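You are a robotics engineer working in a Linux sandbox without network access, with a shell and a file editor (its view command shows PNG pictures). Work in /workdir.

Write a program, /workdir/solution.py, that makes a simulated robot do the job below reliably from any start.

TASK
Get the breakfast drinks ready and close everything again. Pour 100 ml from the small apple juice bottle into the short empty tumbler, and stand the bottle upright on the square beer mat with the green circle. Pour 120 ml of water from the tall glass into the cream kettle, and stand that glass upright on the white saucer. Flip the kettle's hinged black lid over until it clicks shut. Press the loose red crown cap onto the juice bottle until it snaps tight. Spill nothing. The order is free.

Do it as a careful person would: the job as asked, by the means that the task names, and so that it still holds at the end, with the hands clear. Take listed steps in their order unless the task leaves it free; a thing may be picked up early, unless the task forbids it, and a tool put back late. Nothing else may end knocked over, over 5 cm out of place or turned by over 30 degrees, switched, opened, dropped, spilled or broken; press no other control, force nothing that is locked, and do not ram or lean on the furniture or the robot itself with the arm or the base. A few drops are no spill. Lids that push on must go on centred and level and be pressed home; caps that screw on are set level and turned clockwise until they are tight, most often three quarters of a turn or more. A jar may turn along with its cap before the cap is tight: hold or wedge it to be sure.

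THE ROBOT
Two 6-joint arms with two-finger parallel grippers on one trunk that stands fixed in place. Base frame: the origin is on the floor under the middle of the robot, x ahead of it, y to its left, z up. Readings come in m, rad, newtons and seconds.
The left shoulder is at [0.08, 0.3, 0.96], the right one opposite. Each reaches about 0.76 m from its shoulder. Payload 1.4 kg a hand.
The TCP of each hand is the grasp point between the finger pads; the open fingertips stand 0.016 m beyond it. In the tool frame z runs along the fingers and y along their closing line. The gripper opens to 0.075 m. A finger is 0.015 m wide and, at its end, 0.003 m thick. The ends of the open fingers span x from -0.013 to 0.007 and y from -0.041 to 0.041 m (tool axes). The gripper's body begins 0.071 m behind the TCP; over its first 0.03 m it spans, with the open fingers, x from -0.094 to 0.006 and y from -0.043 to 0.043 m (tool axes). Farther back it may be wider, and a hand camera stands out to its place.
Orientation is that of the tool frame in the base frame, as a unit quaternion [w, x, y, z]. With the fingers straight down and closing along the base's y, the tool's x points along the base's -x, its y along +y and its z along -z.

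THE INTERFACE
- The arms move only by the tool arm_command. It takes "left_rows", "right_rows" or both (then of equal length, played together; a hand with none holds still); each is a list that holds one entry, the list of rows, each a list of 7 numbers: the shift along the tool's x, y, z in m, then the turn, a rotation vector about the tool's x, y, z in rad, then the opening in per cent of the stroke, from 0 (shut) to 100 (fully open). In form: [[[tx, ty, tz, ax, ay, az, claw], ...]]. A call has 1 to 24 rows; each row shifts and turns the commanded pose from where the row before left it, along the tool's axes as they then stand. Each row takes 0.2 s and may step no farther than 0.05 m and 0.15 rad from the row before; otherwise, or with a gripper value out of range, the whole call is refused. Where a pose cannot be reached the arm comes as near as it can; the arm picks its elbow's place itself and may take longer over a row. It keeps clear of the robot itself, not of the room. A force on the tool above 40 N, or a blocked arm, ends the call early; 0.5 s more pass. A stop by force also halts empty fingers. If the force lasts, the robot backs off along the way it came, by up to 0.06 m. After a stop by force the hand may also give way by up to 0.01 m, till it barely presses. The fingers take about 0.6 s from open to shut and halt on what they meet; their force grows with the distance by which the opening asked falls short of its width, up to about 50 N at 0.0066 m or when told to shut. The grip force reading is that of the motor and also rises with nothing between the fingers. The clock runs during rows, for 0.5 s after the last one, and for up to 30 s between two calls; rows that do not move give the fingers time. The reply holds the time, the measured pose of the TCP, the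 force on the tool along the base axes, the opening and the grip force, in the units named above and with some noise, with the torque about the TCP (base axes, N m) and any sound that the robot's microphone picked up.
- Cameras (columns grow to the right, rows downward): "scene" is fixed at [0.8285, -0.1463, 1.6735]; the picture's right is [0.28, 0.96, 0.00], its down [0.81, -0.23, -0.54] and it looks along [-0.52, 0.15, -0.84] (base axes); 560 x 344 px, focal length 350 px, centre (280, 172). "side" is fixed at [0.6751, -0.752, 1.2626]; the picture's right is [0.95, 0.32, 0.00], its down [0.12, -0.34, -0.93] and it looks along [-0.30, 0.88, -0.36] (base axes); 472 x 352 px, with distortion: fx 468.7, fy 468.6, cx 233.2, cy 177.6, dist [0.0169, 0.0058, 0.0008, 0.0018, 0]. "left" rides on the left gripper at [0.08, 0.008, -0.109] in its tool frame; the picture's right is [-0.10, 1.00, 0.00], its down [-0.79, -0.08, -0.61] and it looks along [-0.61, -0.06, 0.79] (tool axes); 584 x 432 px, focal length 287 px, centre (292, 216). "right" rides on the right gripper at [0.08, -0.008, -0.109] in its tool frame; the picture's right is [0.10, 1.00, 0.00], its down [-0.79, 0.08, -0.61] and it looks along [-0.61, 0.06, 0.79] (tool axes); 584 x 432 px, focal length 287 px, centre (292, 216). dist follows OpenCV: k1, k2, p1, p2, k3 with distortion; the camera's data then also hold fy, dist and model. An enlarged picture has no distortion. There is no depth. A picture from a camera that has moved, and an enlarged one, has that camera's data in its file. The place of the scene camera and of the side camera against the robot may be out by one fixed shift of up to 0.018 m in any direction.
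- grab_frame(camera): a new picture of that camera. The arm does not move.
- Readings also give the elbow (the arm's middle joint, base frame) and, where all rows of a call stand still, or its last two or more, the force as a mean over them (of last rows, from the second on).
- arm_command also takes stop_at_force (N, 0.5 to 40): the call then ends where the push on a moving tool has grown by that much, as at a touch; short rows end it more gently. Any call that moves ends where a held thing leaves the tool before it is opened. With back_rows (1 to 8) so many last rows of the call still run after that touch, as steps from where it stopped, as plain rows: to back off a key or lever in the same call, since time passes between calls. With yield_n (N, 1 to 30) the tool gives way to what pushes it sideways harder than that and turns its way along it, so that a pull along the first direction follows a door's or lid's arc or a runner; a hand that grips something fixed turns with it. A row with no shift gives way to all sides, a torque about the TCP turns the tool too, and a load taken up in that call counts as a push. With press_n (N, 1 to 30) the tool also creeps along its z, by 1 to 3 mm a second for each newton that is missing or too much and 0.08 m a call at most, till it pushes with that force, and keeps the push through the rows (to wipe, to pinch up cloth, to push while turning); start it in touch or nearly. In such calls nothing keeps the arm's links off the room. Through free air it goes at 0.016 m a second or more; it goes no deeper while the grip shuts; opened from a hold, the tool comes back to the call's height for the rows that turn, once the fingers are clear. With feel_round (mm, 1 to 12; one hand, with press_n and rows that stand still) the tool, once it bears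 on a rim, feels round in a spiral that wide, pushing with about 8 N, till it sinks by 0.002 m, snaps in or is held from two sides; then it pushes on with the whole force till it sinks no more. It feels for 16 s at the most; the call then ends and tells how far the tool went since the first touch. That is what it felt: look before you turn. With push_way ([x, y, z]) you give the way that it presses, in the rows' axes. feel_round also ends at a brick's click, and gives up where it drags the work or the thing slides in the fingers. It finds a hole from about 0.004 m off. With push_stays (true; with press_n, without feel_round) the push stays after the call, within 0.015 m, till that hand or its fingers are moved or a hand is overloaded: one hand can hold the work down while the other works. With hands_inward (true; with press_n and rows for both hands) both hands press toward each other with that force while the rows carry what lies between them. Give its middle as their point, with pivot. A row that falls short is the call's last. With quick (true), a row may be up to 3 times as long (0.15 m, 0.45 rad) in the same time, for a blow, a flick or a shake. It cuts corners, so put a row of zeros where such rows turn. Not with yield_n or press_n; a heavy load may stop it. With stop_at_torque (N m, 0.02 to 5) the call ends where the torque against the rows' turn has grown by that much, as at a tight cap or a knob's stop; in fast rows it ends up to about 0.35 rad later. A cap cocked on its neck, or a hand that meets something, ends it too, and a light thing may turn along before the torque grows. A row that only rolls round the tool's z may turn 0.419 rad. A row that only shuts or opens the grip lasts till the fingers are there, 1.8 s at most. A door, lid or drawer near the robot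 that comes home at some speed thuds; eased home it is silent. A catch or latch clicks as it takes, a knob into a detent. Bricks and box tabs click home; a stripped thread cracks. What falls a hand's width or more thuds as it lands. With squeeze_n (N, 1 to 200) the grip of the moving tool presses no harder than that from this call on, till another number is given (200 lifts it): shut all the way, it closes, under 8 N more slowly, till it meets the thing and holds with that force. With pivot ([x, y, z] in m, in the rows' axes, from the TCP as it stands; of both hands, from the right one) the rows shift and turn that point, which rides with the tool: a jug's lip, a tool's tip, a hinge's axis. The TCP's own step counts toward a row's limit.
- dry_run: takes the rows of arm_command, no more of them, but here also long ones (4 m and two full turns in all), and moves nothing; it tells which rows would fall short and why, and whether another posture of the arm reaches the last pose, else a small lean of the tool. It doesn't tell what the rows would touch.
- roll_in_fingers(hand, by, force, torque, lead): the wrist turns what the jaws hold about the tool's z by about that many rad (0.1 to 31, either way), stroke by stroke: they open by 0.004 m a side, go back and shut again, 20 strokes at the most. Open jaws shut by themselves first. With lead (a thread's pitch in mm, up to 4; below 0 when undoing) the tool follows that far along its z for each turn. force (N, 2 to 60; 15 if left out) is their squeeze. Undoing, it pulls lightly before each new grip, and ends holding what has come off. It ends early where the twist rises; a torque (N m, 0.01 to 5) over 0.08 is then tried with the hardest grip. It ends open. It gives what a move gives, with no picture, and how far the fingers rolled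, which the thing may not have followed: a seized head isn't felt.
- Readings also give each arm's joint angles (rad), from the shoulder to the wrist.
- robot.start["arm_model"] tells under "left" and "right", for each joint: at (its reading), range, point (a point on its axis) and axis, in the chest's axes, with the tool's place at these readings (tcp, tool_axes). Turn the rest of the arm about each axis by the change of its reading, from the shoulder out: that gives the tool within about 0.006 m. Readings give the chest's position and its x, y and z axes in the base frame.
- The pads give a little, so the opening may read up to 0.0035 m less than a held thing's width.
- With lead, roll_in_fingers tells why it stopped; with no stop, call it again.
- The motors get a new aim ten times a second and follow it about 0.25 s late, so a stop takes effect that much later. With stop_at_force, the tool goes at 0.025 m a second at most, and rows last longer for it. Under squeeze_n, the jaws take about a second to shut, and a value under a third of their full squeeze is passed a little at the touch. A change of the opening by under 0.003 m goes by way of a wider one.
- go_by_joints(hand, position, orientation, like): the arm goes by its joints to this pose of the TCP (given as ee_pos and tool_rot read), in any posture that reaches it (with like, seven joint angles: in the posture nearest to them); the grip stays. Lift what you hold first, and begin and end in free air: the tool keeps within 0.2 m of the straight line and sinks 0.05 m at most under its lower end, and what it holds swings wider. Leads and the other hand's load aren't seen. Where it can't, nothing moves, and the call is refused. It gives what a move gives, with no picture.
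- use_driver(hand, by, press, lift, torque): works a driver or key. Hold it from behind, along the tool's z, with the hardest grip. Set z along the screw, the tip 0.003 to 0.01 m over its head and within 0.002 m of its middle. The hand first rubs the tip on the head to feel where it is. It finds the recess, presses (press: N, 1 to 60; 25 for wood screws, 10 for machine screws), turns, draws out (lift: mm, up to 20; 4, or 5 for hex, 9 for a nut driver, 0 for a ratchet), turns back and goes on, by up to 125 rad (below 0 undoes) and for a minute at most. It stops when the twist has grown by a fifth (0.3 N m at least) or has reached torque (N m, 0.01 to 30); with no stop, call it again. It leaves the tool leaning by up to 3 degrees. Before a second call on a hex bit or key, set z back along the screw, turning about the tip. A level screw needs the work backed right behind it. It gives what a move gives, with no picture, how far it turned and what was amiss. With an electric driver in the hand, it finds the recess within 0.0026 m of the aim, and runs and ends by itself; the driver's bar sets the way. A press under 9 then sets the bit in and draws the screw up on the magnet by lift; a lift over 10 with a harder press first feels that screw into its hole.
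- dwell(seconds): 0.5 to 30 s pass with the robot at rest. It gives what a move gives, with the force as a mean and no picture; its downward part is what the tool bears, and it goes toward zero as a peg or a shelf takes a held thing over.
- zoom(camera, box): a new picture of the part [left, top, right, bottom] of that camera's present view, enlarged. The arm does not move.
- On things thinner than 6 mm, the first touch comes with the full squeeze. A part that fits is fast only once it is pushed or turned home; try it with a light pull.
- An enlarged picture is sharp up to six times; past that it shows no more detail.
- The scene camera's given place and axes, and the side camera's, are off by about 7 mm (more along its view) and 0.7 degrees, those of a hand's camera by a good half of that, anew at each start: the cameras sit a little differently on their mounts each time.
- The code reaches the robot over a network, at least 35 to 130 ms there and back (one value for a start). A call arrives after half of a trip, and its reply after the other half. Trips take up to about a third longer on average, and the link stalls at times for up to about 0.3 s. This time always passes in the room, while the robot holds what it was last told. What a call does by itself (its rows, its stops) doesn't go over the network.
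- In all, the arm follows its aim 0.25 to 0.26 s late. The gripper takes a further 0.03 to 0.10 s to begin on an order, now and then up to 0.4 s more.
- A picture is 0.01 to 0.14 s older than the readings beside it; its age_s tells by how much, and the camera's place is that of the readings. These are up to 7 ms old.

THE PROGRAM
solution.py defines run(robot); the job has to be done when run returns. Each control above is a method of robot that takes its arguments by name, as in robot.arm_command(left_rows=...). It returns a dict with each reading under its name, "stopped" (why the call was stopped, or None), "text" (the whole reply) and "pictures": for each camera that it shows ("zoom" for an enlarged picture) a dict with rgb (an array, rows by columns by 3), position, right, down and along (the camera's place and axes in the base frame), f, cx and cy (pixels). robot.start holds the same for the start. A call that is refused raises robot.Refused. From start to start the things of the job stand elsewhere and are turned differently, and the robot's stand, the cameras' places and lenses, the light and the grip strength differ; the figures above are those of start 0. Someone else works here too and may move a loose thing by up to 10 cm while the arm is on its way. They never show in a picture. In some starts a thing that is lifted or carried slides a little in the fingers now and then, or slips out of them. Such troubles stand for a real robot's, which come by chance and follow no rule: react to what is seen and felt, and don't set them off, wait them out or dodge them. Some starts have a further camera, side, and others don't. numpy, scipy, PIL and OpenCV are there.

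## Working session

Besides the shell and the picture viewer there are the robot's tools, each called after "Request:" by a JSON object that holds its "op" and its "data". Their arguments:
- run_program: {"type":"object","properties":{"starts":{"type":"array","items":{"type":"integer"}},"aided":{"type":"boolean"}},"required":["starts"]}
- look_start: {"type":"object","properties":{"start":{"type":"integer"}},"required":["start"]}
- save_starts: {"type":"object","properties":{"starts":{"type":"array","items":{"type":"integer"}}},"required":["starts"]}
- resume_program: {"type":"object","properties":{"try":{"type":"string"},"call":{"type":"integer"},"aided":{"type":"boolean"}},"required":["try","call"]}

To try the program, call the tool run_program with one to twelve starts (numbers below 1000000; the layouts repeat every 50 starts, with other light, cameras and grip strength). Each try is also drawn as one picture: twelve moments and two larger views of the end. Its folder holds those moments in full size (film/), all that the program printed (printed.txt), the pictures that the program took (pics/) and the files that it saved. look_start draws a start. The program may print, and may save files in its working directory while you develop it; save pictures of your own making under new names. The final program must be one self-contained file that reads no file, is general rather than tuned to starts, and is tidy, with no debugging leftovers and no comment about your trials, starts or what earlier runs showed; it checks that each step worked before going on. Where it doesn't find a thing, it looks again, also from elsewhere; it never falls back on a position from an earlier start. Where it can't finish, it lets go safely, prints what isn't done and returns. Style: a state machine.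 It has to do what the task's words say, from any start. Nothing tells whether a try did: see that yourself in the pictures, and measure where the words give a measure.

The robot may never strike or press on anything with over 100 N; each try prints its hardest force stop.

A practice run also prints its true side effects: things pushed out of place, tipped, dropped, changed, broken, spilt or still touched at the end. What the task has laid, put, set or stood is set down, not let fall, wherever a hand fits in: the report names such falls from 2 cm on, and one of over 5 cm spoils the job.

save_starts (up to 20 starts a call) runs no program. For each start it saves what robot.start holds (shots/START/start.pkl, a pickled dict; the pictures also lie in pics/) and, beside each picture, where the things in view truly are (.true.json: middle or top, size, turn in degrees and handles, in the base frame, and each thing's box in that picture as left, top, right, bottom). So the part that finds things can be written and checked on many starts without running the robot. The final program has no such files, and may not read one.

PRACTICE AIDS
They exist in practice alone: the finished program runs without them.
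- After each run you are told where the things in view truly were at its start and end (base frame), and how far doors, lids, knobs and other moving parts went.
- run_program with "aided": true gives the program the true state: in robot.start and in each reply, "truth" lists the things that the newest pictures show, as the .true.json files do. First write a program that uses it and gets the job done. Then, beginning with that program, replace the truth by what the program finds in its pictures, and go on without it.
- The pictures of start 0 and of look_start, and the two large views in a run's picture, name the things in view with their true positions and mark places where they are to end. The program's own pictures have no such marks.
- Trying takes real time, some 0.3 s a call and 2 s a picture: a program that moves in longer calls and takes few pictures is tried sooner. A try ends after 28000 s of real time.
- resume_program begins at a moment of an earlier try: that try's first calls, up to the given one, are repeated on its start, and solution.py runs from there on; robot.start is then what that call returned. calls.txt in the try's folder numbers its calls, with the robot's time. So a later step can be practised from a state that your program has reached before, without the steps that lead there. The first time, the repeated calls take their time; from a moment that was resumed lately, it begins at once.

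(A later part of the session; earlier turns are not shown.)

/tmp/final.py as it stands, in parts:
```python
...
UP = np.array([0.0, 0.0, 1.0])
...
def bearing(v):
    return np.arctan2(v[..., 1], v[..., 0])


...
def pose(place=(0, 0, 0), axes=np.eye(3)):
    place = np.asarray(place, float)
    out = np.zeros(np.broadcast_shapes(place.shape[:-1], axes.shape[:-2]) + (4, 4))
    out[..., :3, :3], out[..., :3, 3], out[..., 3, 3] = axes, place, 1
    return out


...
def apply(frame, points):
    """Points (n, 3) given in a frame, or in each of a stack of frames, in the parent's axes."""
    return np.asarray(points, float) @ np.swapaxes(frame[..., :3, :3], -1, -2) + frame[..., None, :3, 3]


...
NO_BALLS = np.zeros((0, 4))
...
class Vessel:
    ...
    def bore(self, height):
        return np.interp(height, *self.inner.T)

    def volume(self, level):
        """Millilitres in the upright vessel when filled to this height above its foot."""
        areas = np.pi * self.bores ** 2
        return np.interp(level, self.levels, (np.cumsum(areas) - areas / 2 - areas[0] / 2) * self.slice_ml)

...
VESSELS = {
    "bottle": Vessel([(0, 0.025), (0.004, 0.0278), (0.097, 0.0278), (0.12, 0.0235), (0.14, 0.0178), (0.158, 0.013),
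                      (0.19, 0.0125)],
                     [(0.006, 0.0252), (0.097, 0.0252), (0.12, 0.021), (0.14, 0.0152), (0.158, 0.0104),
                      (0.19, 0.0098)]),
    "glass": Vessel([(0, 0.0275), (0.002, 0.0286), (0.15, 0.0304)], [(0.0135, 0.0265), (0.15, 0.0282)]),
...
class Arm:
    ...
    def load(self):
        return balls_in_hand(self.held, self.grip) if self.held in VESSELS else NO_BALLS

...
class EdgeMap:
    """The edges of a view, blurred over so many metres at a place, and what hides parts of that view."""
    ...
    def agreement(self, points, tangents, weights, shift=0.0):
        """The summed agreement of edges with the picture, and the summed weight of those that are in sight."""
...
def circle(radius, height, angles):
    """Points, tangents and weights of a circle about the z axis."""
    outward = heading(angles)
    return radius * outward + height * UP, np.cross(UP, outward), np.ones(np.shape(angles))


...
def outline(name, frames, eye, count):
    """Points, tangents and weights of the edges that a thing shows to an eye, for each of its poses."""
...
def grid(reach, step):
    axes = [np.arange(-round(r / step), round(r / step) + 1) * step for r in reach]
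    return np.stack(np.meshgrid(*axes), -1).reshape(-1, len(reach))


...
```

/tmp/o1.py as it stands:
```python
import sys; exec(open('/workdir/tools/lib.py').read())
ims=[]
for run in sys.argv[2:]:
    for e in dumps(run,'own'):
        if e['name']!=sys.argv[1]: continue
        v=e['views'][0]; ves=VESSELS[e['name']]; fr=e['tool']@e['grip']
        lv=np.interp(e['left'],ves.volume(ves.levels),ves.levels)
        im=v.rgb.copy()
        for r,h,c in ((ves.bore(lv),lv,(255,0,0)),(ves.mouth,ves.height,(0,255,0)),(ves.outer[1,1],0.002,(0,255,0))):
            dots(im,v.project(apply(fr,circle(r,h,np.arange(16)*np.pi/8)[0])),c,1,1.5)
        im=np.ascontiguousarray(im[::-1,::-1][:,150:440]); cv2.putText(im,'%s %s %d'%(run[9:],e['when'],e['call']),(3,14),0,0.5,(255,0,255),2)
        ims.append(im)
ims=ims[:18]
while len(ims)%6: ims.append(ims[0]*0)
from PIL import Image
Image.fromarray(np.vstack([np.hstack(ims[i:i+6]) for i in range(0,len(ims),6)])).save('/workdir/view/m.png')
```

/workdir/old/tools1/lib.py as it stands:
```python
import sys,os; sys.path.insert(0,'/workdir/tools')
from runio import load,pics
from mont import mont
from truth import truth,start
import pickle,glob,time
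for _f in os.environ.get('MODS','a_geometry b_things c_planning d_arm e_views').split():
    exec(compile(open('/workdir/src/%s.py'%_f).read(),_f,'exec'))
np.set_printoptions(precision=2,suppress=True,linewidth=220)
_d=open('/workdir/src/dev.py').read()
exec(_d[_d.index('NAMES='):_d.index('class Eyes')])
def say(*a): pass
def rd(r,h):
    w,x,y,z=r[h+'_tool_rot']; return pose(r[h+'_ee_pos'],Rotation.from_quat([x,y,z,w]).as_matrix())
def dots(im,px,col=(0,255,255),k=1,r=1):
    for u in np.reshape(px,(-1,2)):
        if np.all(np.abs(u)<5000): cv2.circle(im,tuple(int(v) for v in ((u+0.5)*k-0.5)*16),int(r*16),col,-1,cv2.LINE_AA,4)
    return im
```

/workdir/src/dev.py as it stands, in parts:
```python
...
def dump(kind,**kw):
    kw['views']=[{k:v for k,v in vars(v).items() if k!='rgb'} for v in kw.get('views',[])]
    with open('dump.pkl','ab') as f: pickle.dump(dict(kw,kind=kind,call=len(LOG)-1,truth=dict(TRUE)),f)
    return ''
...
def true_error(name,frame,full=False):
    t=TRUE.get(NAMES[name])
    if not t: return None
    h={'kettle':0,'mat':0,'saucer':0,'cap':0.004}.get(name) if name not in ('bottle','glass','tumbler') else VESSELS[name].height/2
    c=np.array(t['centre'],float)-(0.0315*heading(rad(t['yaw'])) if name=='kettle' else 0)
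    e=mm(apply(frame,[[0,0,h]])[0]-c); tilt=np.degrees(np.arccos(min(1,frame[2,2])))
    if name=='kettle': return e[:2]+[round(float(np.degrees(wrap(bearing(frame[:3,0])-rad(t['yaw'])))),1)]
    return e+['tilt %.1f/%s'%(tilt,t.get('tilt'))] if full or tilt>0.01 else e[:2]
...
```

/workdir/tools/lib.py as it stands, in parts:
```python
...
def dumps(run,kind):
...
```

View /workdir/view/m.png

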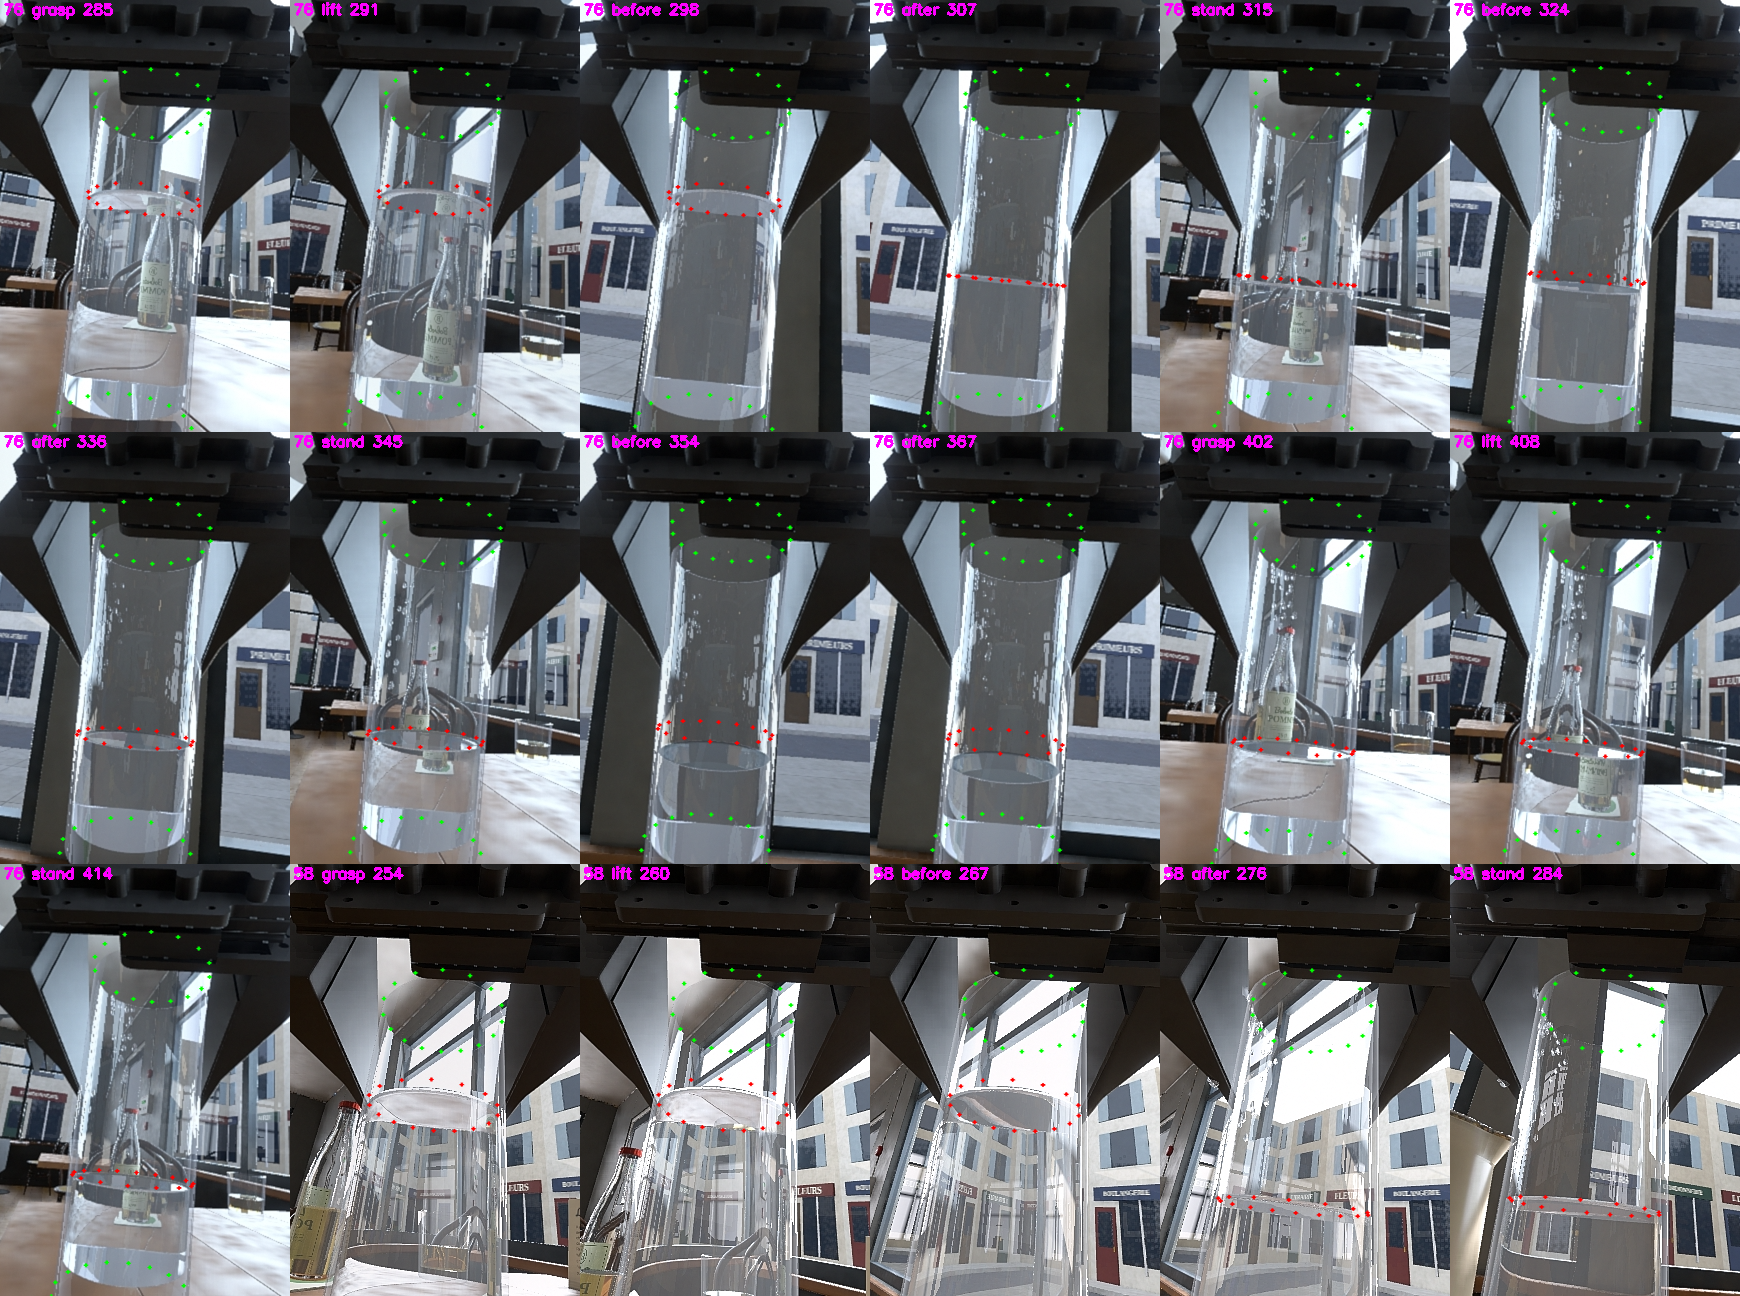

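```bash
cd /workdir && OMP_NUM_THREADS=1 python3 /tmp/o1.py bottle 064_start76 064_start58 && cat > /tmp/o2.py <<'E'
import sys; exec(open('/workdir/tools/lib.py').read())
def curve(e,blur=0.0005):
    v=e['views'][0]; v.robot_balls=NO_BALLS; ves=VESSELS[e['name']]; fr=e['tool']@e['grip']
    lv=np.interp(e['left'],ves.volume(ves.levels),ves.levels)
    slides=np.arange(-0.02,0.05,0.0005)
    em=EdgeMap(v,fr[:3,3]+lv*UP,blur)
    ring,tan,w=circle(ves.bore(lv),0,np.arange(72)*np.pi/36)
    mid=apply(fr,(lv-slides)[:,None]*UP)
    sh=np.pad(grid([0.003,0.003],0.001),((0,0),(0,1)))
    s,seen=np.array(em.agreement(mid[None,:,None]+sh[:,None,None]+ring,tan,w))/72
    return slides,s.max(0),seen.max(0)
for d in sorted(glob.glob('/workdir/runs/064_*')):
    run=os.path.basename(d)
    for e in dumps(run,'own'):
        if e['name']!=sys.argv[1]: continue
        sl,s,seen=curve(e); b=s.argmax(); far=np.abs(sl-sl[b])>0.008; r=np.where(far,s,-1).argmax()
        print(run[9:],e['call'],e['when'],'left %.0f'%e['left'],'h %.0f p %.0f'%(1e3*np.linalg.inv(e['first_grip'])[2,3],np.degrees(np.arcsin(-e['first_grip'][2,2]))),'slide %.1f q %.2f | rival %.1f %.2f'%(sl[b]*1e3,s[b],sl[r]*1e3,s[r]),'dz',true_error(e['name'],e['tool']@e['grip'],True)[2],'<<<' if abs(sl[b])>0.004 or s[r]>0.8*s[b] else '')
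E
OMP_NUM_THREADS=1 python3 /tmp/o2.py glass > /tmp/og.txt; OMP_NUM_THREADS=1 python3 /tmp/o2.py bottle > /tmp/ob.txt; wc -l /tmp/og.txt /tmp/ob.txt; head -12 /tmp/og.txt; grep '<<<' /tmp/og.txt; echo; head -12 /tmp/ob.txt; grep -c '<<<' /tmp/ob.txt
```

```text
  112 /tmp/og.txt
  100 /tmp/ob.txt
  212 total
101 207 grasp left 196 h 110 p 10 slide -2.0 q 0.23 | rival -16.5 0.15 dz -0.0 
101 213 lift left 196 h 110 p 10 slide -2.5 q 0.27 | rival -15.0 0.14 dz 0.3 
101 220 before left 196 h 110 p 10 slide -5.0 q 0.23 | rival 3.5 0.19 dz 2.3 <<<
101 229 after left 106 h 110 p 10 slide -0.5 q 0.22 | rival 36.0 0.07 dz 3.2 
101 237 stand left 106 h 110 p 10 slide -6.0 q 0.15 | rival 37.0 0.00 dz 1.6 <<<
101 249 before left 107 h 110 p 10 slide 1.5 q 0.19 | rival 29.0 0.08 dz 4.4 
101 261 after left 76 h 110 p 10 slide -1.5 q 0.44 | rival 15.5 0.08 dz 4.8 
101 269 stand left 80 h 110 p 10 slide 0.0 q 0.56 | rival 9.0 0.01 dz 2.7 
101 284 before left 84 h 110 p 10 slide 1.5 q 0.42 | rival 18.5 0.08 dz 4.3 
101 297 after left 75 h 110 p 10 slide 1.5 q 0.55 | rival 14.5 0.15 dz 5.1 
101 305 stand left 78 h 110 p 10 slide 2.5 q 0.63 | rival -6.5 0.23 dz 3.7 
119 60 grasp left 195 h 111 p 10 slide -6.0 q 0.16 | rival -20.0 0.13 dz -0.0 <<<
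101 220 before left 196 h 110 p 10 slide -5.0 q 0.23 | rival 3.5 0.19 dz 2.3 <<<
101 237 stand left 106 h 110 p 10 slide -6.0 q 0.15 | rival 37.0 0.00 dz 1.6 <<<
119 60 grasp left 195 h 111 p 10 slide -6.0 q 0.16 | rival -20.0 0.13 dz -0.0 <<<
119 66 lift left 195 h 111 p 10 slide -20.0 q 0.10 | rival -11.0 0.09 dz -0.6 <<<
119 73 before left 195 h 111 p 10 slide -4.5 q 0.15 | rival -16.5 0.07 dz 2.7 <<<
119 82 after left 105 h 111 p 10 slide 34.5 q 0.12 | rival -3.5 0.01 dz 4.4 <<<
119 91 before left 111 h 111 p 10 slide 38.5 q 0.11 | rival -1.0 0.07 dz 4.1 <<<
121 84 after left 106 h 94 p 15 slide -3.5 q 0.21 | rival 49.5 0.21 dz -1.4 <<<
121 92 stand left 106 h 94 p 15 slide 0.5 q 0.20 | rival 45.5 0.20 dz -2.3 <<<
121 104 before left 102 h 94 p 15 slide 33.5 q 0.21 | rival 48.5 0.19 dz -1.3 <<<
132 62 grasp left 195 h 110 p 10 slide -2.0 q 0.23 | rival -20.0 0.21 dz 0.0 <<<
132 68 lift left 195 h 110 p 10 slide -2.0 q 0.21 | rival -20.0 0.21 dz -1.2 <<<
205 65 grasp left 196 h 109 p 10 slide -2.0 q 0.21 | rival -20.0 0.18 dz 0.0 <<<
205 71 lift left 196 h 109 p 10 slide -1.5 q 0.20 | rival -16.0 0.19 dz 0.0 <<<
224 65 lift left 194 h 111 p 10 slide -20.0 q 0.08 | rival 0.5 0.06 dz 0.6 <<<
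224 72 before left 194 h 111 p 10 slide -5.5 q 0.23 | rival 2.5 0.14 dz 6.9 <<<
231 238 grasp left 196 h 109 p 10 slide 0.5 q 0.17 | rival -20.0 0.15 dz -0.0 <<<
231 244 lift left 196 h 109 p 10 slide 0.0 q 0.14 | rival -20.0 0.14 dz 0.2 <<<
231 260 after left 106 h 109 p 10 slide 4.0 q 0.28 | rival -6.0 0.07 dz -0.6 <<<
3 87 after left 106 h 111 p 10 slide -6.0 q 0.26 | rival -14.5 0.05 dz -5.5 <<<
3 95 stand left 106 h 111 p 10 slide -5.0 q 0.20 | rival 21.5 0.01 dz -3.3 <<<
58 254 grasp left 197 h 110 p 9 slide -15.0 q 0.20 | rival 2.5 0.18 dz 0.0 <<<
58 260 lift left 197 h 110 p 9 slide -19.5 q 0.20 | rival 2.0 0.18 dz 0.1 <<<
58 267 before left 197 h 110 p 9 slide 2.0 q 0.22 | rival -19.5 0.21 dz -1.1 <<<
58 310 after left 83 h 110 p 9 slide 6.5 q 0.59 | rival 15.0 0.15 dz -1.2 <<<
58 318 stand left 83 h 110 p 9 slide 7.0 q 0.67 | rival 17.5 0.18 dz -0.1 <<<
66 235 stand left 106 h 95 p 14 slide 3.5 q 0.13 | rival 46.5 0.12 dz 5.0 <<<
66 265 after left 76 h 95 p 14 slide 5.5 q 0.28 | rival 33.5 0.06 dz 0.7 <<<
66 273 stand left 76 h 95 p 14 slide 5.5 q 0.42 | rival 34.0 0.12 dz 5.5 <<<
66 291 stand left 80 h 95 p 14 slide 7.0 q 0.42 | rival 35.5 0.13 dz 5.2 <<<
76 307 after left 106 h 92 p 25 slide 46.5 q 0.32 | rival -1.0 0.23 dz -1.4 <<<
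76 324 before left 110 h 92 p 25 slide 4.5 q 0.44 | rival 49.5 0.26 dz 1.8 <<<
76 336 after left 81 h 92 p 25 slide 1.5 q 0.39 | rival 38.0 0.32 dz 2.8 <<<
76 354 before left 88 h 92 p 25 slide 12.0 q 0.46 | rival 26.0 0.16 dz 9.5 <<<
76 367 after left 78 h 92 p 25 slide 12.5 q 0.39 | rival 28.0 0.26 dz 9.2 <<<
76 408 lift left 75 h 93 p 25 slide 1.5 q 0.42 | rival 33.0 0.35 dz 0.5 <<<

101 62 grasp left 219 h 81 p 21 slide -11.5 q 0.40 | rival 6.5 0.31 dz 0.0 <<<
101 68 lift left 219 h 81 p 21 slide -10.0 q 0.33 | rival 7.0 0.28 dz 0.5 <<<
101 75 before left 219 h 81 p 21 slide -12.0 q 0.28 | rival 5.5 0.27 dz 1.9 <<<
101 86 after left 147 h 81 p 21 slide -15.5 q 0.21 | rival -2.5 0.03 dz 2.3 <<<
101 95 before left 146 h 81 p 21 slide -15.5 q 0.22 | rival -3.0 0.05 dz 2.6 <<<
101 108 after left 119 h 81 p 21 slide 49.5 q 0.18 | rival 40.5 0.07 dz 2.7 <<<
101 116 stand left 117 h 81 p 21 slide 49.0 q 0.28 | rival 39.0 0.12 dz 1.5 <<<
119 164 grasp left 218 h 82 p 21 slide -10.5 q 0.28 | rival -2.5 0.22 dz 0.0 <<<
119 170 lift left 218 h 82 p 21 slide -10.5 q 0.31 | rival -2.5 0.31 dz -0.1 <<<
119 177 before left 218 h 82 p 21 slide -9.0 q 0.23 | rival -1.0 0.12 dz 1.6 <<<
119 186 after left 146 h 82 p 21 slide 0.0 q 0.21 | rival -11.5 0.20 dz 3.5 <<<
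119 195 before left 142 h 82 p 21 slide -3.5 q 0.24 | rival -15.0 0.14 dz 3.7 
84
```

View /workdir/view/m.png

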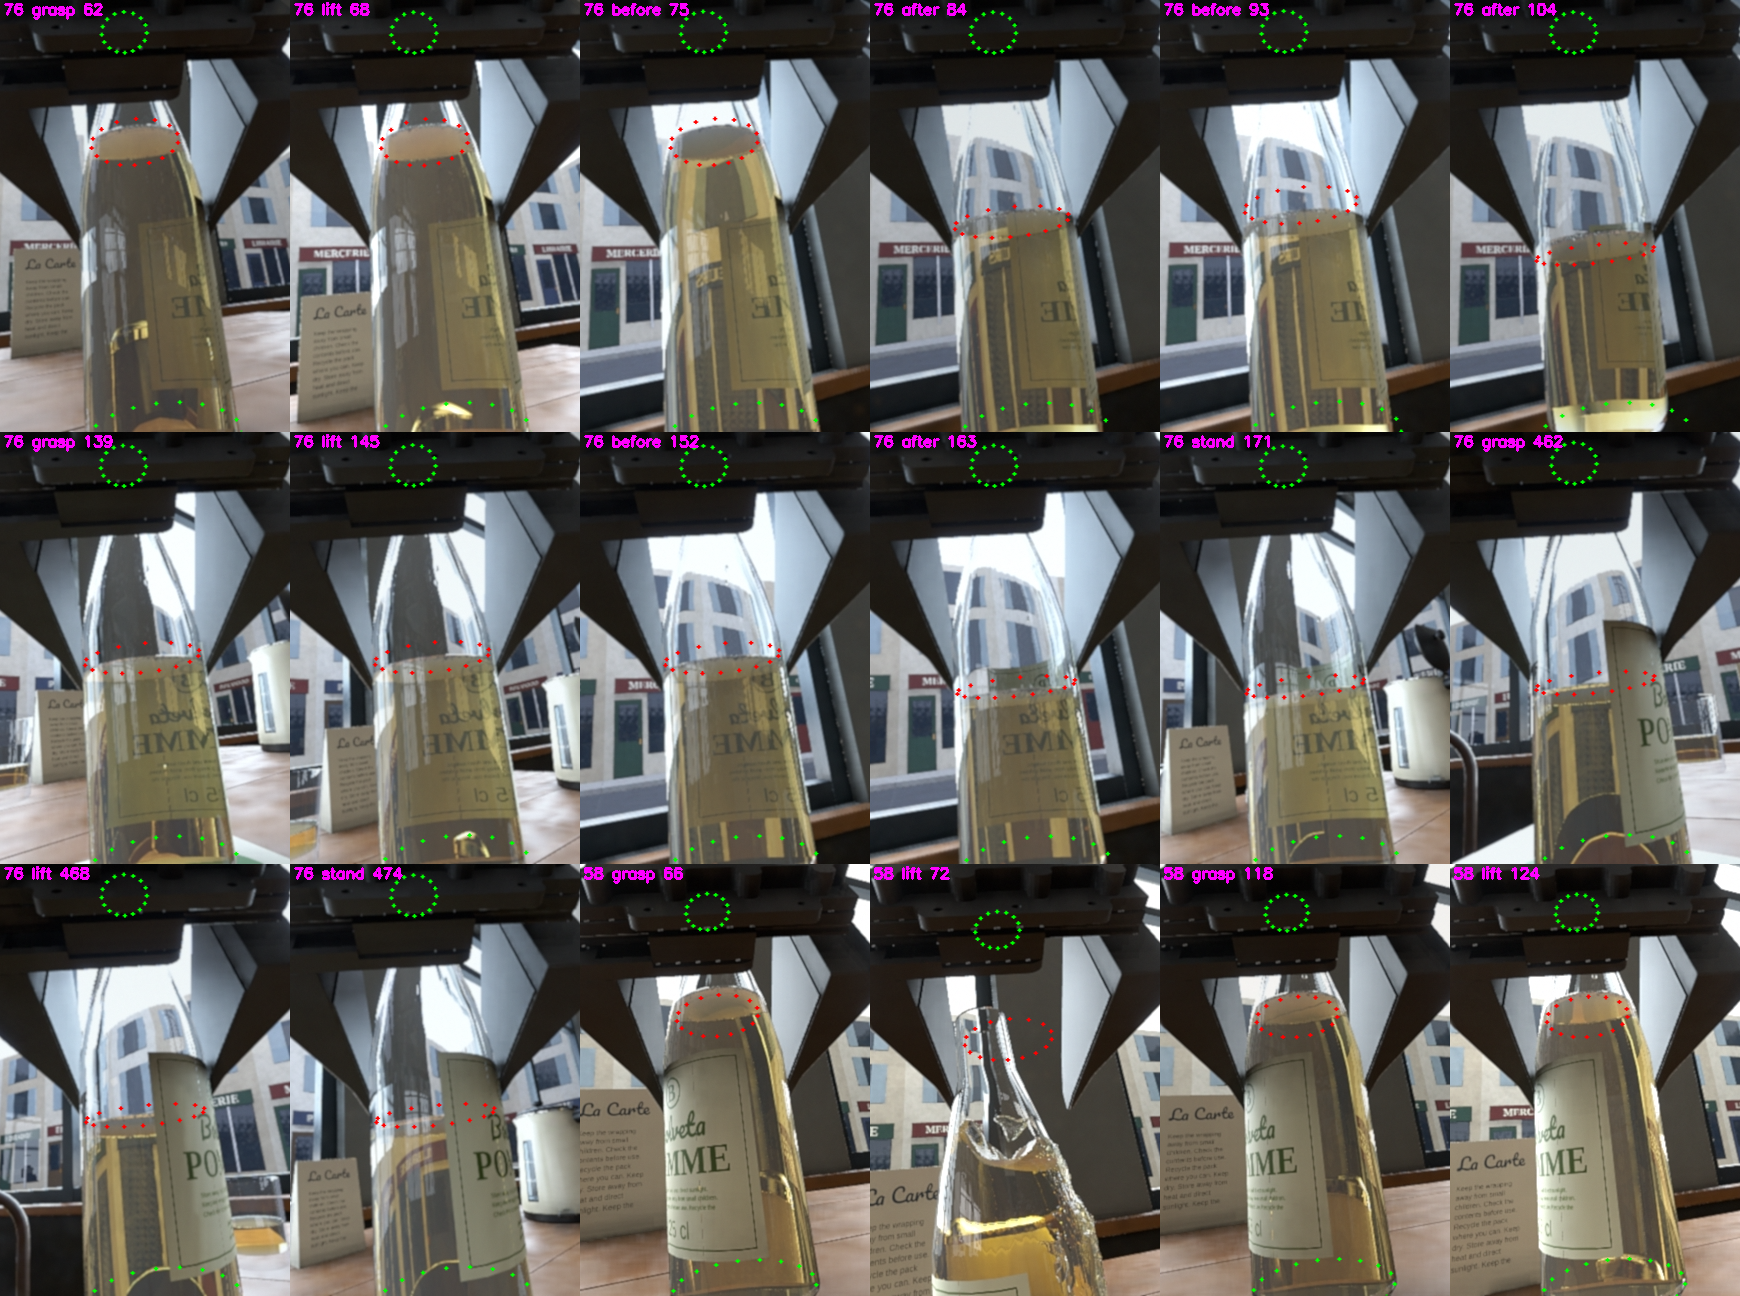

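```bash
cd /workdir && grep "lift 0\|grasp glass" runs/063_start231/out.txt runs/061_start58/out.txt runs/048_start132/out.txt | cut -c1-130; cat > /tmp/o3.py <<'E'
import sys; exec(open('/workdir/tools/lib.py').read())
slides=np.arange(-0.04,0.045,0.0005)
def curves(e,blur):
    v=e['views'][0]; v.robot_balls=NO_BALLS; ves=VESSELS[e['name']]; fr=e['tool']@e['grip']
    lv=np.interp(e['left'],ves.volume(ves.levels),ves.levels)
    em=EdgeMap(v,fr[:3,3]+lv*UP,blur); out={}
    f=bearing(v.camera[:3,3]-fr[:3,3])
    for k,(r,h,a) in dict(near=(ves.bore(lv),lv,f+np.linspace(-0.9,0.9,32)),near2=(ves.bore(lv),lv,f+np.linspace(-0.6,0.6,32)),far=(ves.bore(lv),lv,f+np.pi+np.linspace(-1.0,1.0,32)),rim=(ves.mouth-0.001,ves.height,f+np.pi+np.linspace(-1.2,1.2,32)),rimn=(ves.mouth-0.001,ves.height,f+np.linspace(-1.2,1.2,32)),floor=(ves.inner[0,1],ves.inner[0,0],f+np.linspace(-1.0,1.0,32))).items():
        ring,tan,w=circle(r,0,a); mid=apply(fr,(h-slides)[:,None]*UP)
        out[k]=em.agreement(mid[:,None]+ring,tan,w)[0]/32
    return out
D=[]
for d in sorted(glob.glob('/workdir/runs/064_*')):
    run=os.path.basename(d)
    for e in dumps(run,'own'):
        if e['name']=='glass': D.append((run[9:],e['call'],e['when'],e['left'],{b:curves(e,b) for b in (0.0003,0.0006,0.001)}))
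pickle.dump((slides,D),open('/tmp/o3.pkl','wb'))
from scipy.ndimage import maximum_filter1d as mf
for b in (0.0003,0.0006,0.001):
  for ks in (['near'],['near2'],['far'],['rim'],['near','far'],['near','rim'],['near','far','rim'],['near','far','rim','rimn','floor']):
    m0=[];m1=[]
    for *_,c in D:
        s=sum(mf(c[b][k],9) for k in ks)/len(ks); here=s[(slides>-0.006)&(slides<0.013)].max()
        m0.append(here-s[slides>0.018].max()); m1.append(here-s[(slides>-0.031)&(slides<-0.012)].max())
    print(b,ks,'noslide',np.percentile(m0,[0,3,10,50]),'slide',np.percentile(m1,[0,3,10,50]))
E
OMP_NUM_THREADS=1 python3 /tmp/o3.py
```

```text
runs/063_start231/out.txt:[63]       lift 0.005 borne 4.4 of 4.5 tool err [0.6, 0.7, -3.4] true err None
runs/063_start231/out.txt:[64]       lift 0.02 borne 4.3 of 4.5 tool err [0.3, 1.0, -4.1] true err None
runs/063_start231/out.txt:[65]       lift 0.04 borne 4.4 of 4.5 tool err [-0.4, 0.5, -5.0] true err None
runs/063_start231/out.txt:[66]       lift 0.06 borne 4.4 of 4.5 tool err [-0.7, 0.8, -4.6] true err None
runs/063_start231/out.txt:[203]    grasp glass width 0.0594 tool err [-0.3, 1.3, -0.8]
runs/063_start231/out.txt:[205]       lift 0.005 borne 4.5 of 4.7 tool err [-0.4, 0.3, -4.7] true err None
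runs/063_start231/out.txt:[206]       lift 0.02 borne 3.1 of 4.7 tool err [3.0, 2.0, 17.7] true err None
runs/063_start231/out.txt:[207]       lift 0.04 borne 3.5 of 4.7 tool err [1.5, 1.2, -0.2] true err None
runs/063_start231/out.txt:[208]       lift 0.06 borne 4.5 of 4.7 tool err [0.1, -1.1, -6.1] true err None
runs/063_start231/out.txt:[268]    grasp glass width 0.0593 tool err [0.8, 1.6, 0.9]
runs/063_start231/out.txt:[270]       lift 0.005 borne 3.8 of 4.0 tool err [-0.2, 1.3, -3.1] true err None
runs/063_start231/out.txt:[271]       lift 0.02 borne 3.6 of 4.0 tool err [0.3, 1.3, -4.0] true err None
runs/063_start231/out.txt:[272]       lift 0.04 borne 3.7 of 4.0 tool err [0.2, 1.4, -2.9] true err None
runs/063_start231/out.txt:[273]       lift 0.06 borne 3.9 of 4.0 tool err [-1.2, 0.3, -7.8] true err None
runs/061_start58/out.txt:[67]       lift 0.005 borne 4.7 of 4.5 tool err [0.8, -1.4, -3.2] true err None
runs/061_start58/out.txt:[68]       lift 0.02 borne 4.2 of 4.5 tool err [2.4, -1.4, 0.2] true err None
runs/061_start58/out.txt:[69]       lift 0.04 borne 4.4 of 4.5 tool err [0.4, -0.6, -3.4] true err None
runs/061_start58/out.txt:[70]       lift 0.06 borne 4.6 of 4.5 tool err [-0.8, -1.0, -6.2] true err None
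runs/061_start58/out.txt:[219]    grasp glass width 0.0585 tool err [1.1, 0.1, -1.3]
runs/061_start58/out.txt:[221]       lift 0.005 borne 4.1 of 4.7 tool err [2.7, -0.1, 3.5] true err None
runs/061_start58/out.txt:[222]       lift 0.02 borne 4.6 of 4.7 tool err [1.8, -0.0, 2.0] true err None
runs/061_start58/out.txt:[223]       lift 0.04 borne 4.4 of 4.7 tool err [1.4, -0.9, 1.3] true err None
runs/061_start58/out.txt:[224]       lift 0.06 borne 4.4 of 4.7 tool err [0.9, -1.4, 1.1] true err None
runs/048_start132/out.txt:[59]    grasp glass width 0.0589 tool err [-0.0, -0.4, 0.5]
runs/048_start132/out.txt:[61]       lift 0.005 borne 4.4 of 4.7 tool err [-0.4, -0.6, -4.9] true err None
runs/048_start132/out.txt:[62]       lift 0.02 borne 4.1 of 4.7 tool err [1.2, -0.1, 0.2] true err None
runs/048_start132/out.txt:[88]    grasp glass width 0.0585 tool err [-0.3, 1.8, 0.4]
runs/048_start132/out.txt:[90]       lift 0.005 borne 4.4 of 4.7 tool err [-0.9, 1.1, -3.8] true err None
runs/048_start132/out.txt:[91]       lift 0.02 borne 2.3 of 4.7 tool err [4.0, 3.9, 19.4] true err None
runs/048_start132/out.txt:[116]    grasp glass width 0.0589 tool err [-1.2, 1.0, 0.8]
runs/048_start132/out.txt:[118]       lift 0.005 borne 4.5 of 4.7 tool err [-1.9, 1.2, -4.7] true err None
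runs/048_start132/out.txt:[119]       lift 0.02 borne 4.1 of 4.7 tool err [0.6, 0.8, 1.0] true err None
runs/048_start132/out.txt:[120]       lift 0.04 borne 4.4 of 4.7 tool err [-0.6, 0.5, -2.2] true err None
runs/048_start132/out.txt:[121]       lift 0.06 borne 4.4 of 4.7 tool err [-0.8, -0.4, -1.6] true err None
runs/048_start132/out.txt:[219]       lift 0.005 borne 4.7 of 4.5 tool err [1.0, 1.1, -5.8] true err None
runs/048_start132/out.txt:[220]       lift 0.02 borne 4.0 of 4.5 tool err [3.0, -0.7, 1.3] true err None
runs/048_start132/out.txt:[221]       lift 0.04 borne 4.2 of 4.5 tool err [0.9, 0.3, -4.2] true err None
runs/048_start132/out.txt:[222]       lift 0.06 borne 4.2 of 4.5 tool err [0.1, 1.2, -6.1] true err None
0.0003 ['near'] noslide [-0.13 -0.02  0.16  0.55] slide [0.17 0.27 0.39 0.62]
0.0003 ['near2'] noslide [-0.32 -0.15  0.05  0.51] slide [0.13 0.25 0.4  0.67]
0.0003 ['far'] noslide [-0.2  -0.01  0.13  0.35] slide [-0.27 -0.19 -0.06  0.41]
0.0003 ['rim'] noslide [-0.49 -0.44 -0.25  0.2 ] slide [-0.34 -0.25 -0.15  0.15]
0.0003 ['near', 'far'] noslide [-0.08  0.07  0.24  0.44] slide [-0.05  0.06  0.18  0.5 ]
0.0003 ['near', 'rim'] noslide [-0.12  0.1   0.15  0.37] slide [0.06 0.12 0.17 0.39]
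0.0003 ['near', 'far', 'rim'] noslide [-0.03  0.1   0.16  0.36] slide [-0.05  0.05  0.15  0.39]
0.0003 ['near', 'far', 'rim', 'rimn', 'floor'] noslide [-0.04  0.03  0.14  0.28] slide [-0.05  0.02  0.07  0.24]
0.0006 ['near'] noslide [-0.17 -0.02  0.17  0.51] slide [0.22 0.28 0.37 0.59]
0.0006 ['near2'] noslide [-0.31 -0.14  0.06  0.45] slide [0.14 0.25 0.36 0.62]
0.0006 ['far'] noslide [-0.28 -0.02  0.09  0.32] slide [-0.24 -0.22 -0.07  0.37]
0.0006 ['rim'] noslide [-0.47 -0.43 -0.25  0.16] slide [-0.29 -0.23 -0.14  0.1 ]
0.0006 ['near', 'far'] noslide [-0.15  0.01  0.18  0.42] slide [-0.03  0.04  0.16  0.46]
0.0006 ['near', 'rim'] noslide [-0.15  0.08  0.12  0.33] slide [0.08 0.13 0.16 0.35]
0.0006 ['near', 'far', 'rim'] noslide [-0.03  0.05  0.16  0.32] slide [-0.05  0.04  0.12  0.34]
0.0006 ['near', 'far', 'rim', 'rimn', 'floor'] noslide [-0.05  0.03  0.12  0.25] slide [-0.05  0.02  0.07  0.22]
0.001 ['near'] noslide [-0.19 -0.1   0.08  0.46] slide [0.18 0.22 0.33 0.51]
0.001 ['near2'] noslide [-0.26 -0.1   0.01  0.4 ] slide [0.12 0.23 0.31 0.57]
0.001 ['far'] noslide [-0.32 -0.09  0.08  0.27] slide [-0.27 -0.2  -0.11  0.33]
0.001 ['rim'] noslide [-0.49 -0.41 -0.25  0.14] slide [-0.33 -0.21 -0.13  0.06]
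0.001 ['near', 'far'] noslide [-0.21 -0.03  0.1   0.37] slide [-0.    0.04  0.16  0.41]
0.001 ['near', 'rim'] noslide [-0.15  0.02  0.08  0.28] slide [0.05 0.09 0.12 0.3 ]
0.001 ['near', 'far', 'rim'] noslide [-0.06  0.02  0.12  0.28] slide [-0.06  0.03  0.11  0.31]
0.001 ['near', 'far', 'rim', 'rimn', 'floor'] noslide [-0.07  0.05  0.08  0.22] slide [-0.07  0.01  0.05  0.19]
```

```bash
cd /workdir && cat > /tmp/o4.py <<'E'
import sys; exec(open('/workdir/tools/lib.py').read())
slides=np.arange(-0.04,0.045,0.001)
def curves(e,blur):
    v=e['views'][0]; v.robot_balls=NO_BALLS; ves=VESSELS[e['name']]; fr=e['tool']@e['grip']
    lv=np.interp(e['left'],ves.volume(ves.levels),ves.levels)
    em=EdgeMap(v,fr[:3,3]+lv*UP,blur); out={}
    f=bearing(v.camera[:3,3]-fr[:3,3])
    ring,tan,w=circle(ves.bore(lv),0,f+np.linspace(-0.9,0.9,32)); mid=apply(fr,(lv-slides)[:,None]*UP)
    out['near']=em.agreement(mid[:,None]+ring,tan,w)[0]/32
    sh=np.pad(grid([0.006,0.004],0.001),((0,0),(0,1)))
    frs=fr@pose(sh[:,None]-slides[:,None]*UP)
    p,t,w=outline(e['name'],frs,v.camera[:3,3],48)
    out['outline']=(em.agreement(p[...,:48,:],t[...,:48,:],w[...,:48])[0]/16).max(0)
    return out
D=[]
for d in sorted(glob.glob('/workdir/runs/064_*')):
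    run=os.path.basename(d)
    for e in dumps(run,'own'):
        if e['name']=='bottle' and not (run[9:]=='58' and e['call']==72): D.append((run[9:],e['call'],e['when'],e['left'],{b:curves(e,b) for b in (0.0004,)}))
from scipy.ndimage import maximum_filter1d as mf
for b in (0.0004,):
  for ks in (['near'],['outline'],['near','outline']):
   for whens in (['grasp','lift'],['before','after','stand']):
    m0=[];m1=[]
    for r,_,wh,_,c in D:
        if wh not in whens: continue
        s=sum(mf(c[b][k],7) for k in ks)/len(ks); here=s[(slides>-0.006)&(slides<0.013)].max()
        m0.append(here-s[slides>0.018].max()); m1.append(here-s[(slides>-0.031)&(slides<-0.012)].max())
    print(b,ks,whens,'noslide',np.percentile(m0,[0,3,10,50]),'slide',np.percentile(m1,[0,3,10,25,50]))
E
OMP_NUM_THREADS=1 python3 /tmp/o4.py; grep -h "lift 0" runs/05[5-9]*/out.txt runs/06*/out.txt | sed 's/.*lift \([0-9.]*\) borne \([-0-9.]*\) of \([0-9.]*\) tool err \[[^,]*,[^,]*, \([-0-9.]*\)\].*/\4 \1 \2 \3/' | sort -n | tail -22 | tr '\n' ';'
```

```text
0.0004 ['near'] ['grasp', 'lift'] noslide [-0.23 -0.17 -0.08  0.34] slide [-0.46 -0.25 -0.16  0.12  0.18]
0.0004 ['near'] ['before', 'after', 'stand'] noslide [-0.35 -0.18 -0.12  0.3 ] slide [-0.71 -0.56 -0.46 -0.16  0.19]
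0.0004 ['outline'] ['grasp', 'lift'] noslide [-0.16 -0.08  0.    0.1 ] slide [-0.04  0.02  0.06  0.14  0.29]
0.0004 ['outline'] ['before', 'after', 'stand'] noslide [-0.12 -0.07 -0.03  0.11] slide [0.01 0.07 0.1  0.16 0.29]
0.0004 ['near', 'outline'] ['grasp', 'lift'] noslide [0.02 0.03 0.04 0.24] slide [-0.19 -0.07 -0.    0.11  0.22]
0.0004 ['near', 'outline'] ['before', 'after', 'stand'] noslide [-0.13 -0.08  0.03  0.23] slide [-0.24 -0.18 -0.07  0.11  0.23]
2.5 0.02 4.2 4.7;2.5 0.06 4.1 4.7;2.6 0.005 3.5 4.7;2.7 0.005 4.1 4.7;2.7 0.02 4.2 4.5;2.7 0.02 4.5 4.7;2.8 0.02 4.2 4.7;2.8 0.02 4.2 4.7;2.8 0.06 4.1 4.7;2.9 0.02 4.3 4.7;2.9 0.06 4.3 4.7;3.2 0.005 4.1 4.7;3.2 0.02 4.5 4.7;3.4 0.02 3.8 4.7;3.5 0.005 4.1 4.7;3.6 0.02 4.0 4.7;4.1 0.005 4.1 4.7;7.0 0.06 3.6 4.5;7.2 0.04 3.9 4.7;14.5 0.02 2.5 4.5;17.7 0.02 3.1 4.7;26.6 0.02 2.1 4.5;
```

```bash
cd /workdir && cat > /tmp/o5.py <<'E'
import pickle,numpy as np
slides,D=pickle.load(open('/tmp/o3.pkl','rb'))
last=None
for r,c,wh,left,cv in D:
    s=cv[0.0003]['near']; ok=slides>-0.007
    b=np.where(ok,s-7*np.abs(slides),-9).argmax()
    if r!=last: print('\n',r,end=': '); last=r
    print('%s %.1f(%.2f)'%(wh[0],slides[b]*1e3,s[b]),end='  ')
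E
python3 /tmp/o5.py; echo; grep -h "POURED glass\|CHECKED glass" runs/064_start58/out.txt runs/064_start66/out.txt runs/064_start3/out.txt | cut -c1-100
```

```text
 101: g 0.0(0.73)  l 0.0(0.71)  b 1.0(0.69)  a 0.0(0.50)  s -0.5(0.74)  b 1.5(0.48)  a -1.0(0.56)  s -0.5(0.73)  b 2.0(0.59)  a 1.0(0.56)  s 3.0(0.80)  
 119: g -1.5(0.38)  l -1.0(0.44)  b 0.5(0.56)  a -2.5(0.33)  b 0.0(0.33)  a -1.0(0.49)  s 0.0(0.58)  
 121: g 3.0(0.77)  l 3.0(0.78)  b 3.5(0.92)  a 2.5(0.43)  s 2.0(0.65)  b 4.5(0.34)  a -2.5(0.52)  s -1.0(0.66)  b 3.0(0.42)  a 1.5(0.79)  s 2.0(0.76)  
 132: g 1.5(0.59)  l 1.5(0.61)  b 0.5(0.79)  a 0.5(0.46)  b 1.0(0.45)  a 3.0(0.61)  s 2.0(0.75)  
 205: g 1.0(0.60)  l 2.0(0.57)  b 2.5(0.70)  a 0.5(0.46)  b 1.0(0.57)  a 0.5(0.70)  s 0.5(0.69)  
 224: g -1.0(0.38)  l -1.0(0.39)  b 0.0(0.64)  a -0.5(0.42)  g 1.5(0.55)  l 1.5(0.63)  b 4.0(0.41)  a 1.5(0.73)  s 0.5(0.66)  b 2.0(0.68)  a 2.0(0.69)  g 3.5(0.75)  l 3.5(0.70)  s 3.0(0.72)  
 231: g 2.5(0.70)  l 2.0(0.69)  b 3.5(0.79)  a 4.5(0.50)  b 1.5(0.53)  a 0.5(0.63)  s 2.5(0.60)  
 3: g -0.5(0.57)  l -1.0(0.58)  b -2.5(0.76)  a -5.5(0.67)  s -4.5(0.60)  b -3.0(0.59)  a -2.0(0.48)  s -1.5(0.38)  
 5: g -2.0(0.53)  l -1.5(0.57)  b -2.0(0.80)  a -0.5(0.48)  s 3.0(0.60)  b 3.0(0.62)  a -1.0(0.77)  b 3.0(0.76)  a 4.5(0.67)  s 4.0(0.62)  
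 58: g 4.0(0.62)  l 4.0(0.61)  b 3.5(0.67)  a 1.0(0.33)  s 1.0(0.67)  b 3.0(0.48)  a 6.0(0.57)  s 8.0(0.88)  
 66: g 1.5(0.77)  l 1.0(0.66)  b 1.0(0.76)  a 2.0(0.47)  s 3.5(0.42)  b 7.0(0.46)  a 4.5(0.45)  s 5.5(0.59)  s 7.0(0.59)  
 76: g 3.5(0.75)  l 3.5(0.73)  b 2.5(0.76)  a 1.5(0.56)  s 3.0(0.53)  b 4.0(0.62)  a 1.0(0.70)  s 0.5(0.60)  b 10.5(0.54)  a 10.5(0.65)  g 1.5(0.82)  l 0.5(0.77)  s 1.0(0.72)  
[292]    POURED glass 82.3 (expected 90.0) error now -0.71
[326]    POURED glass 120.7 (expected 114.3) error now -0.38
[358]    CHECKED glass 117.84317866815714 was 120.7
[241]    POURED glass 81.1 (expected 90.0) error now -0.82
[279]    POURED glass 116.1 (expected 120.0) error now -1.01
[328]    CHECKED glass 119.49783059639466 was 116.1
[101]    POURED glass 86.3 (expected 90.0) error now -0.34
[133]    POURED glass 121.8 (expected 120.0) error now -0.25
[157]    CHECKED glass 121.80192785116084 was 121.8
```

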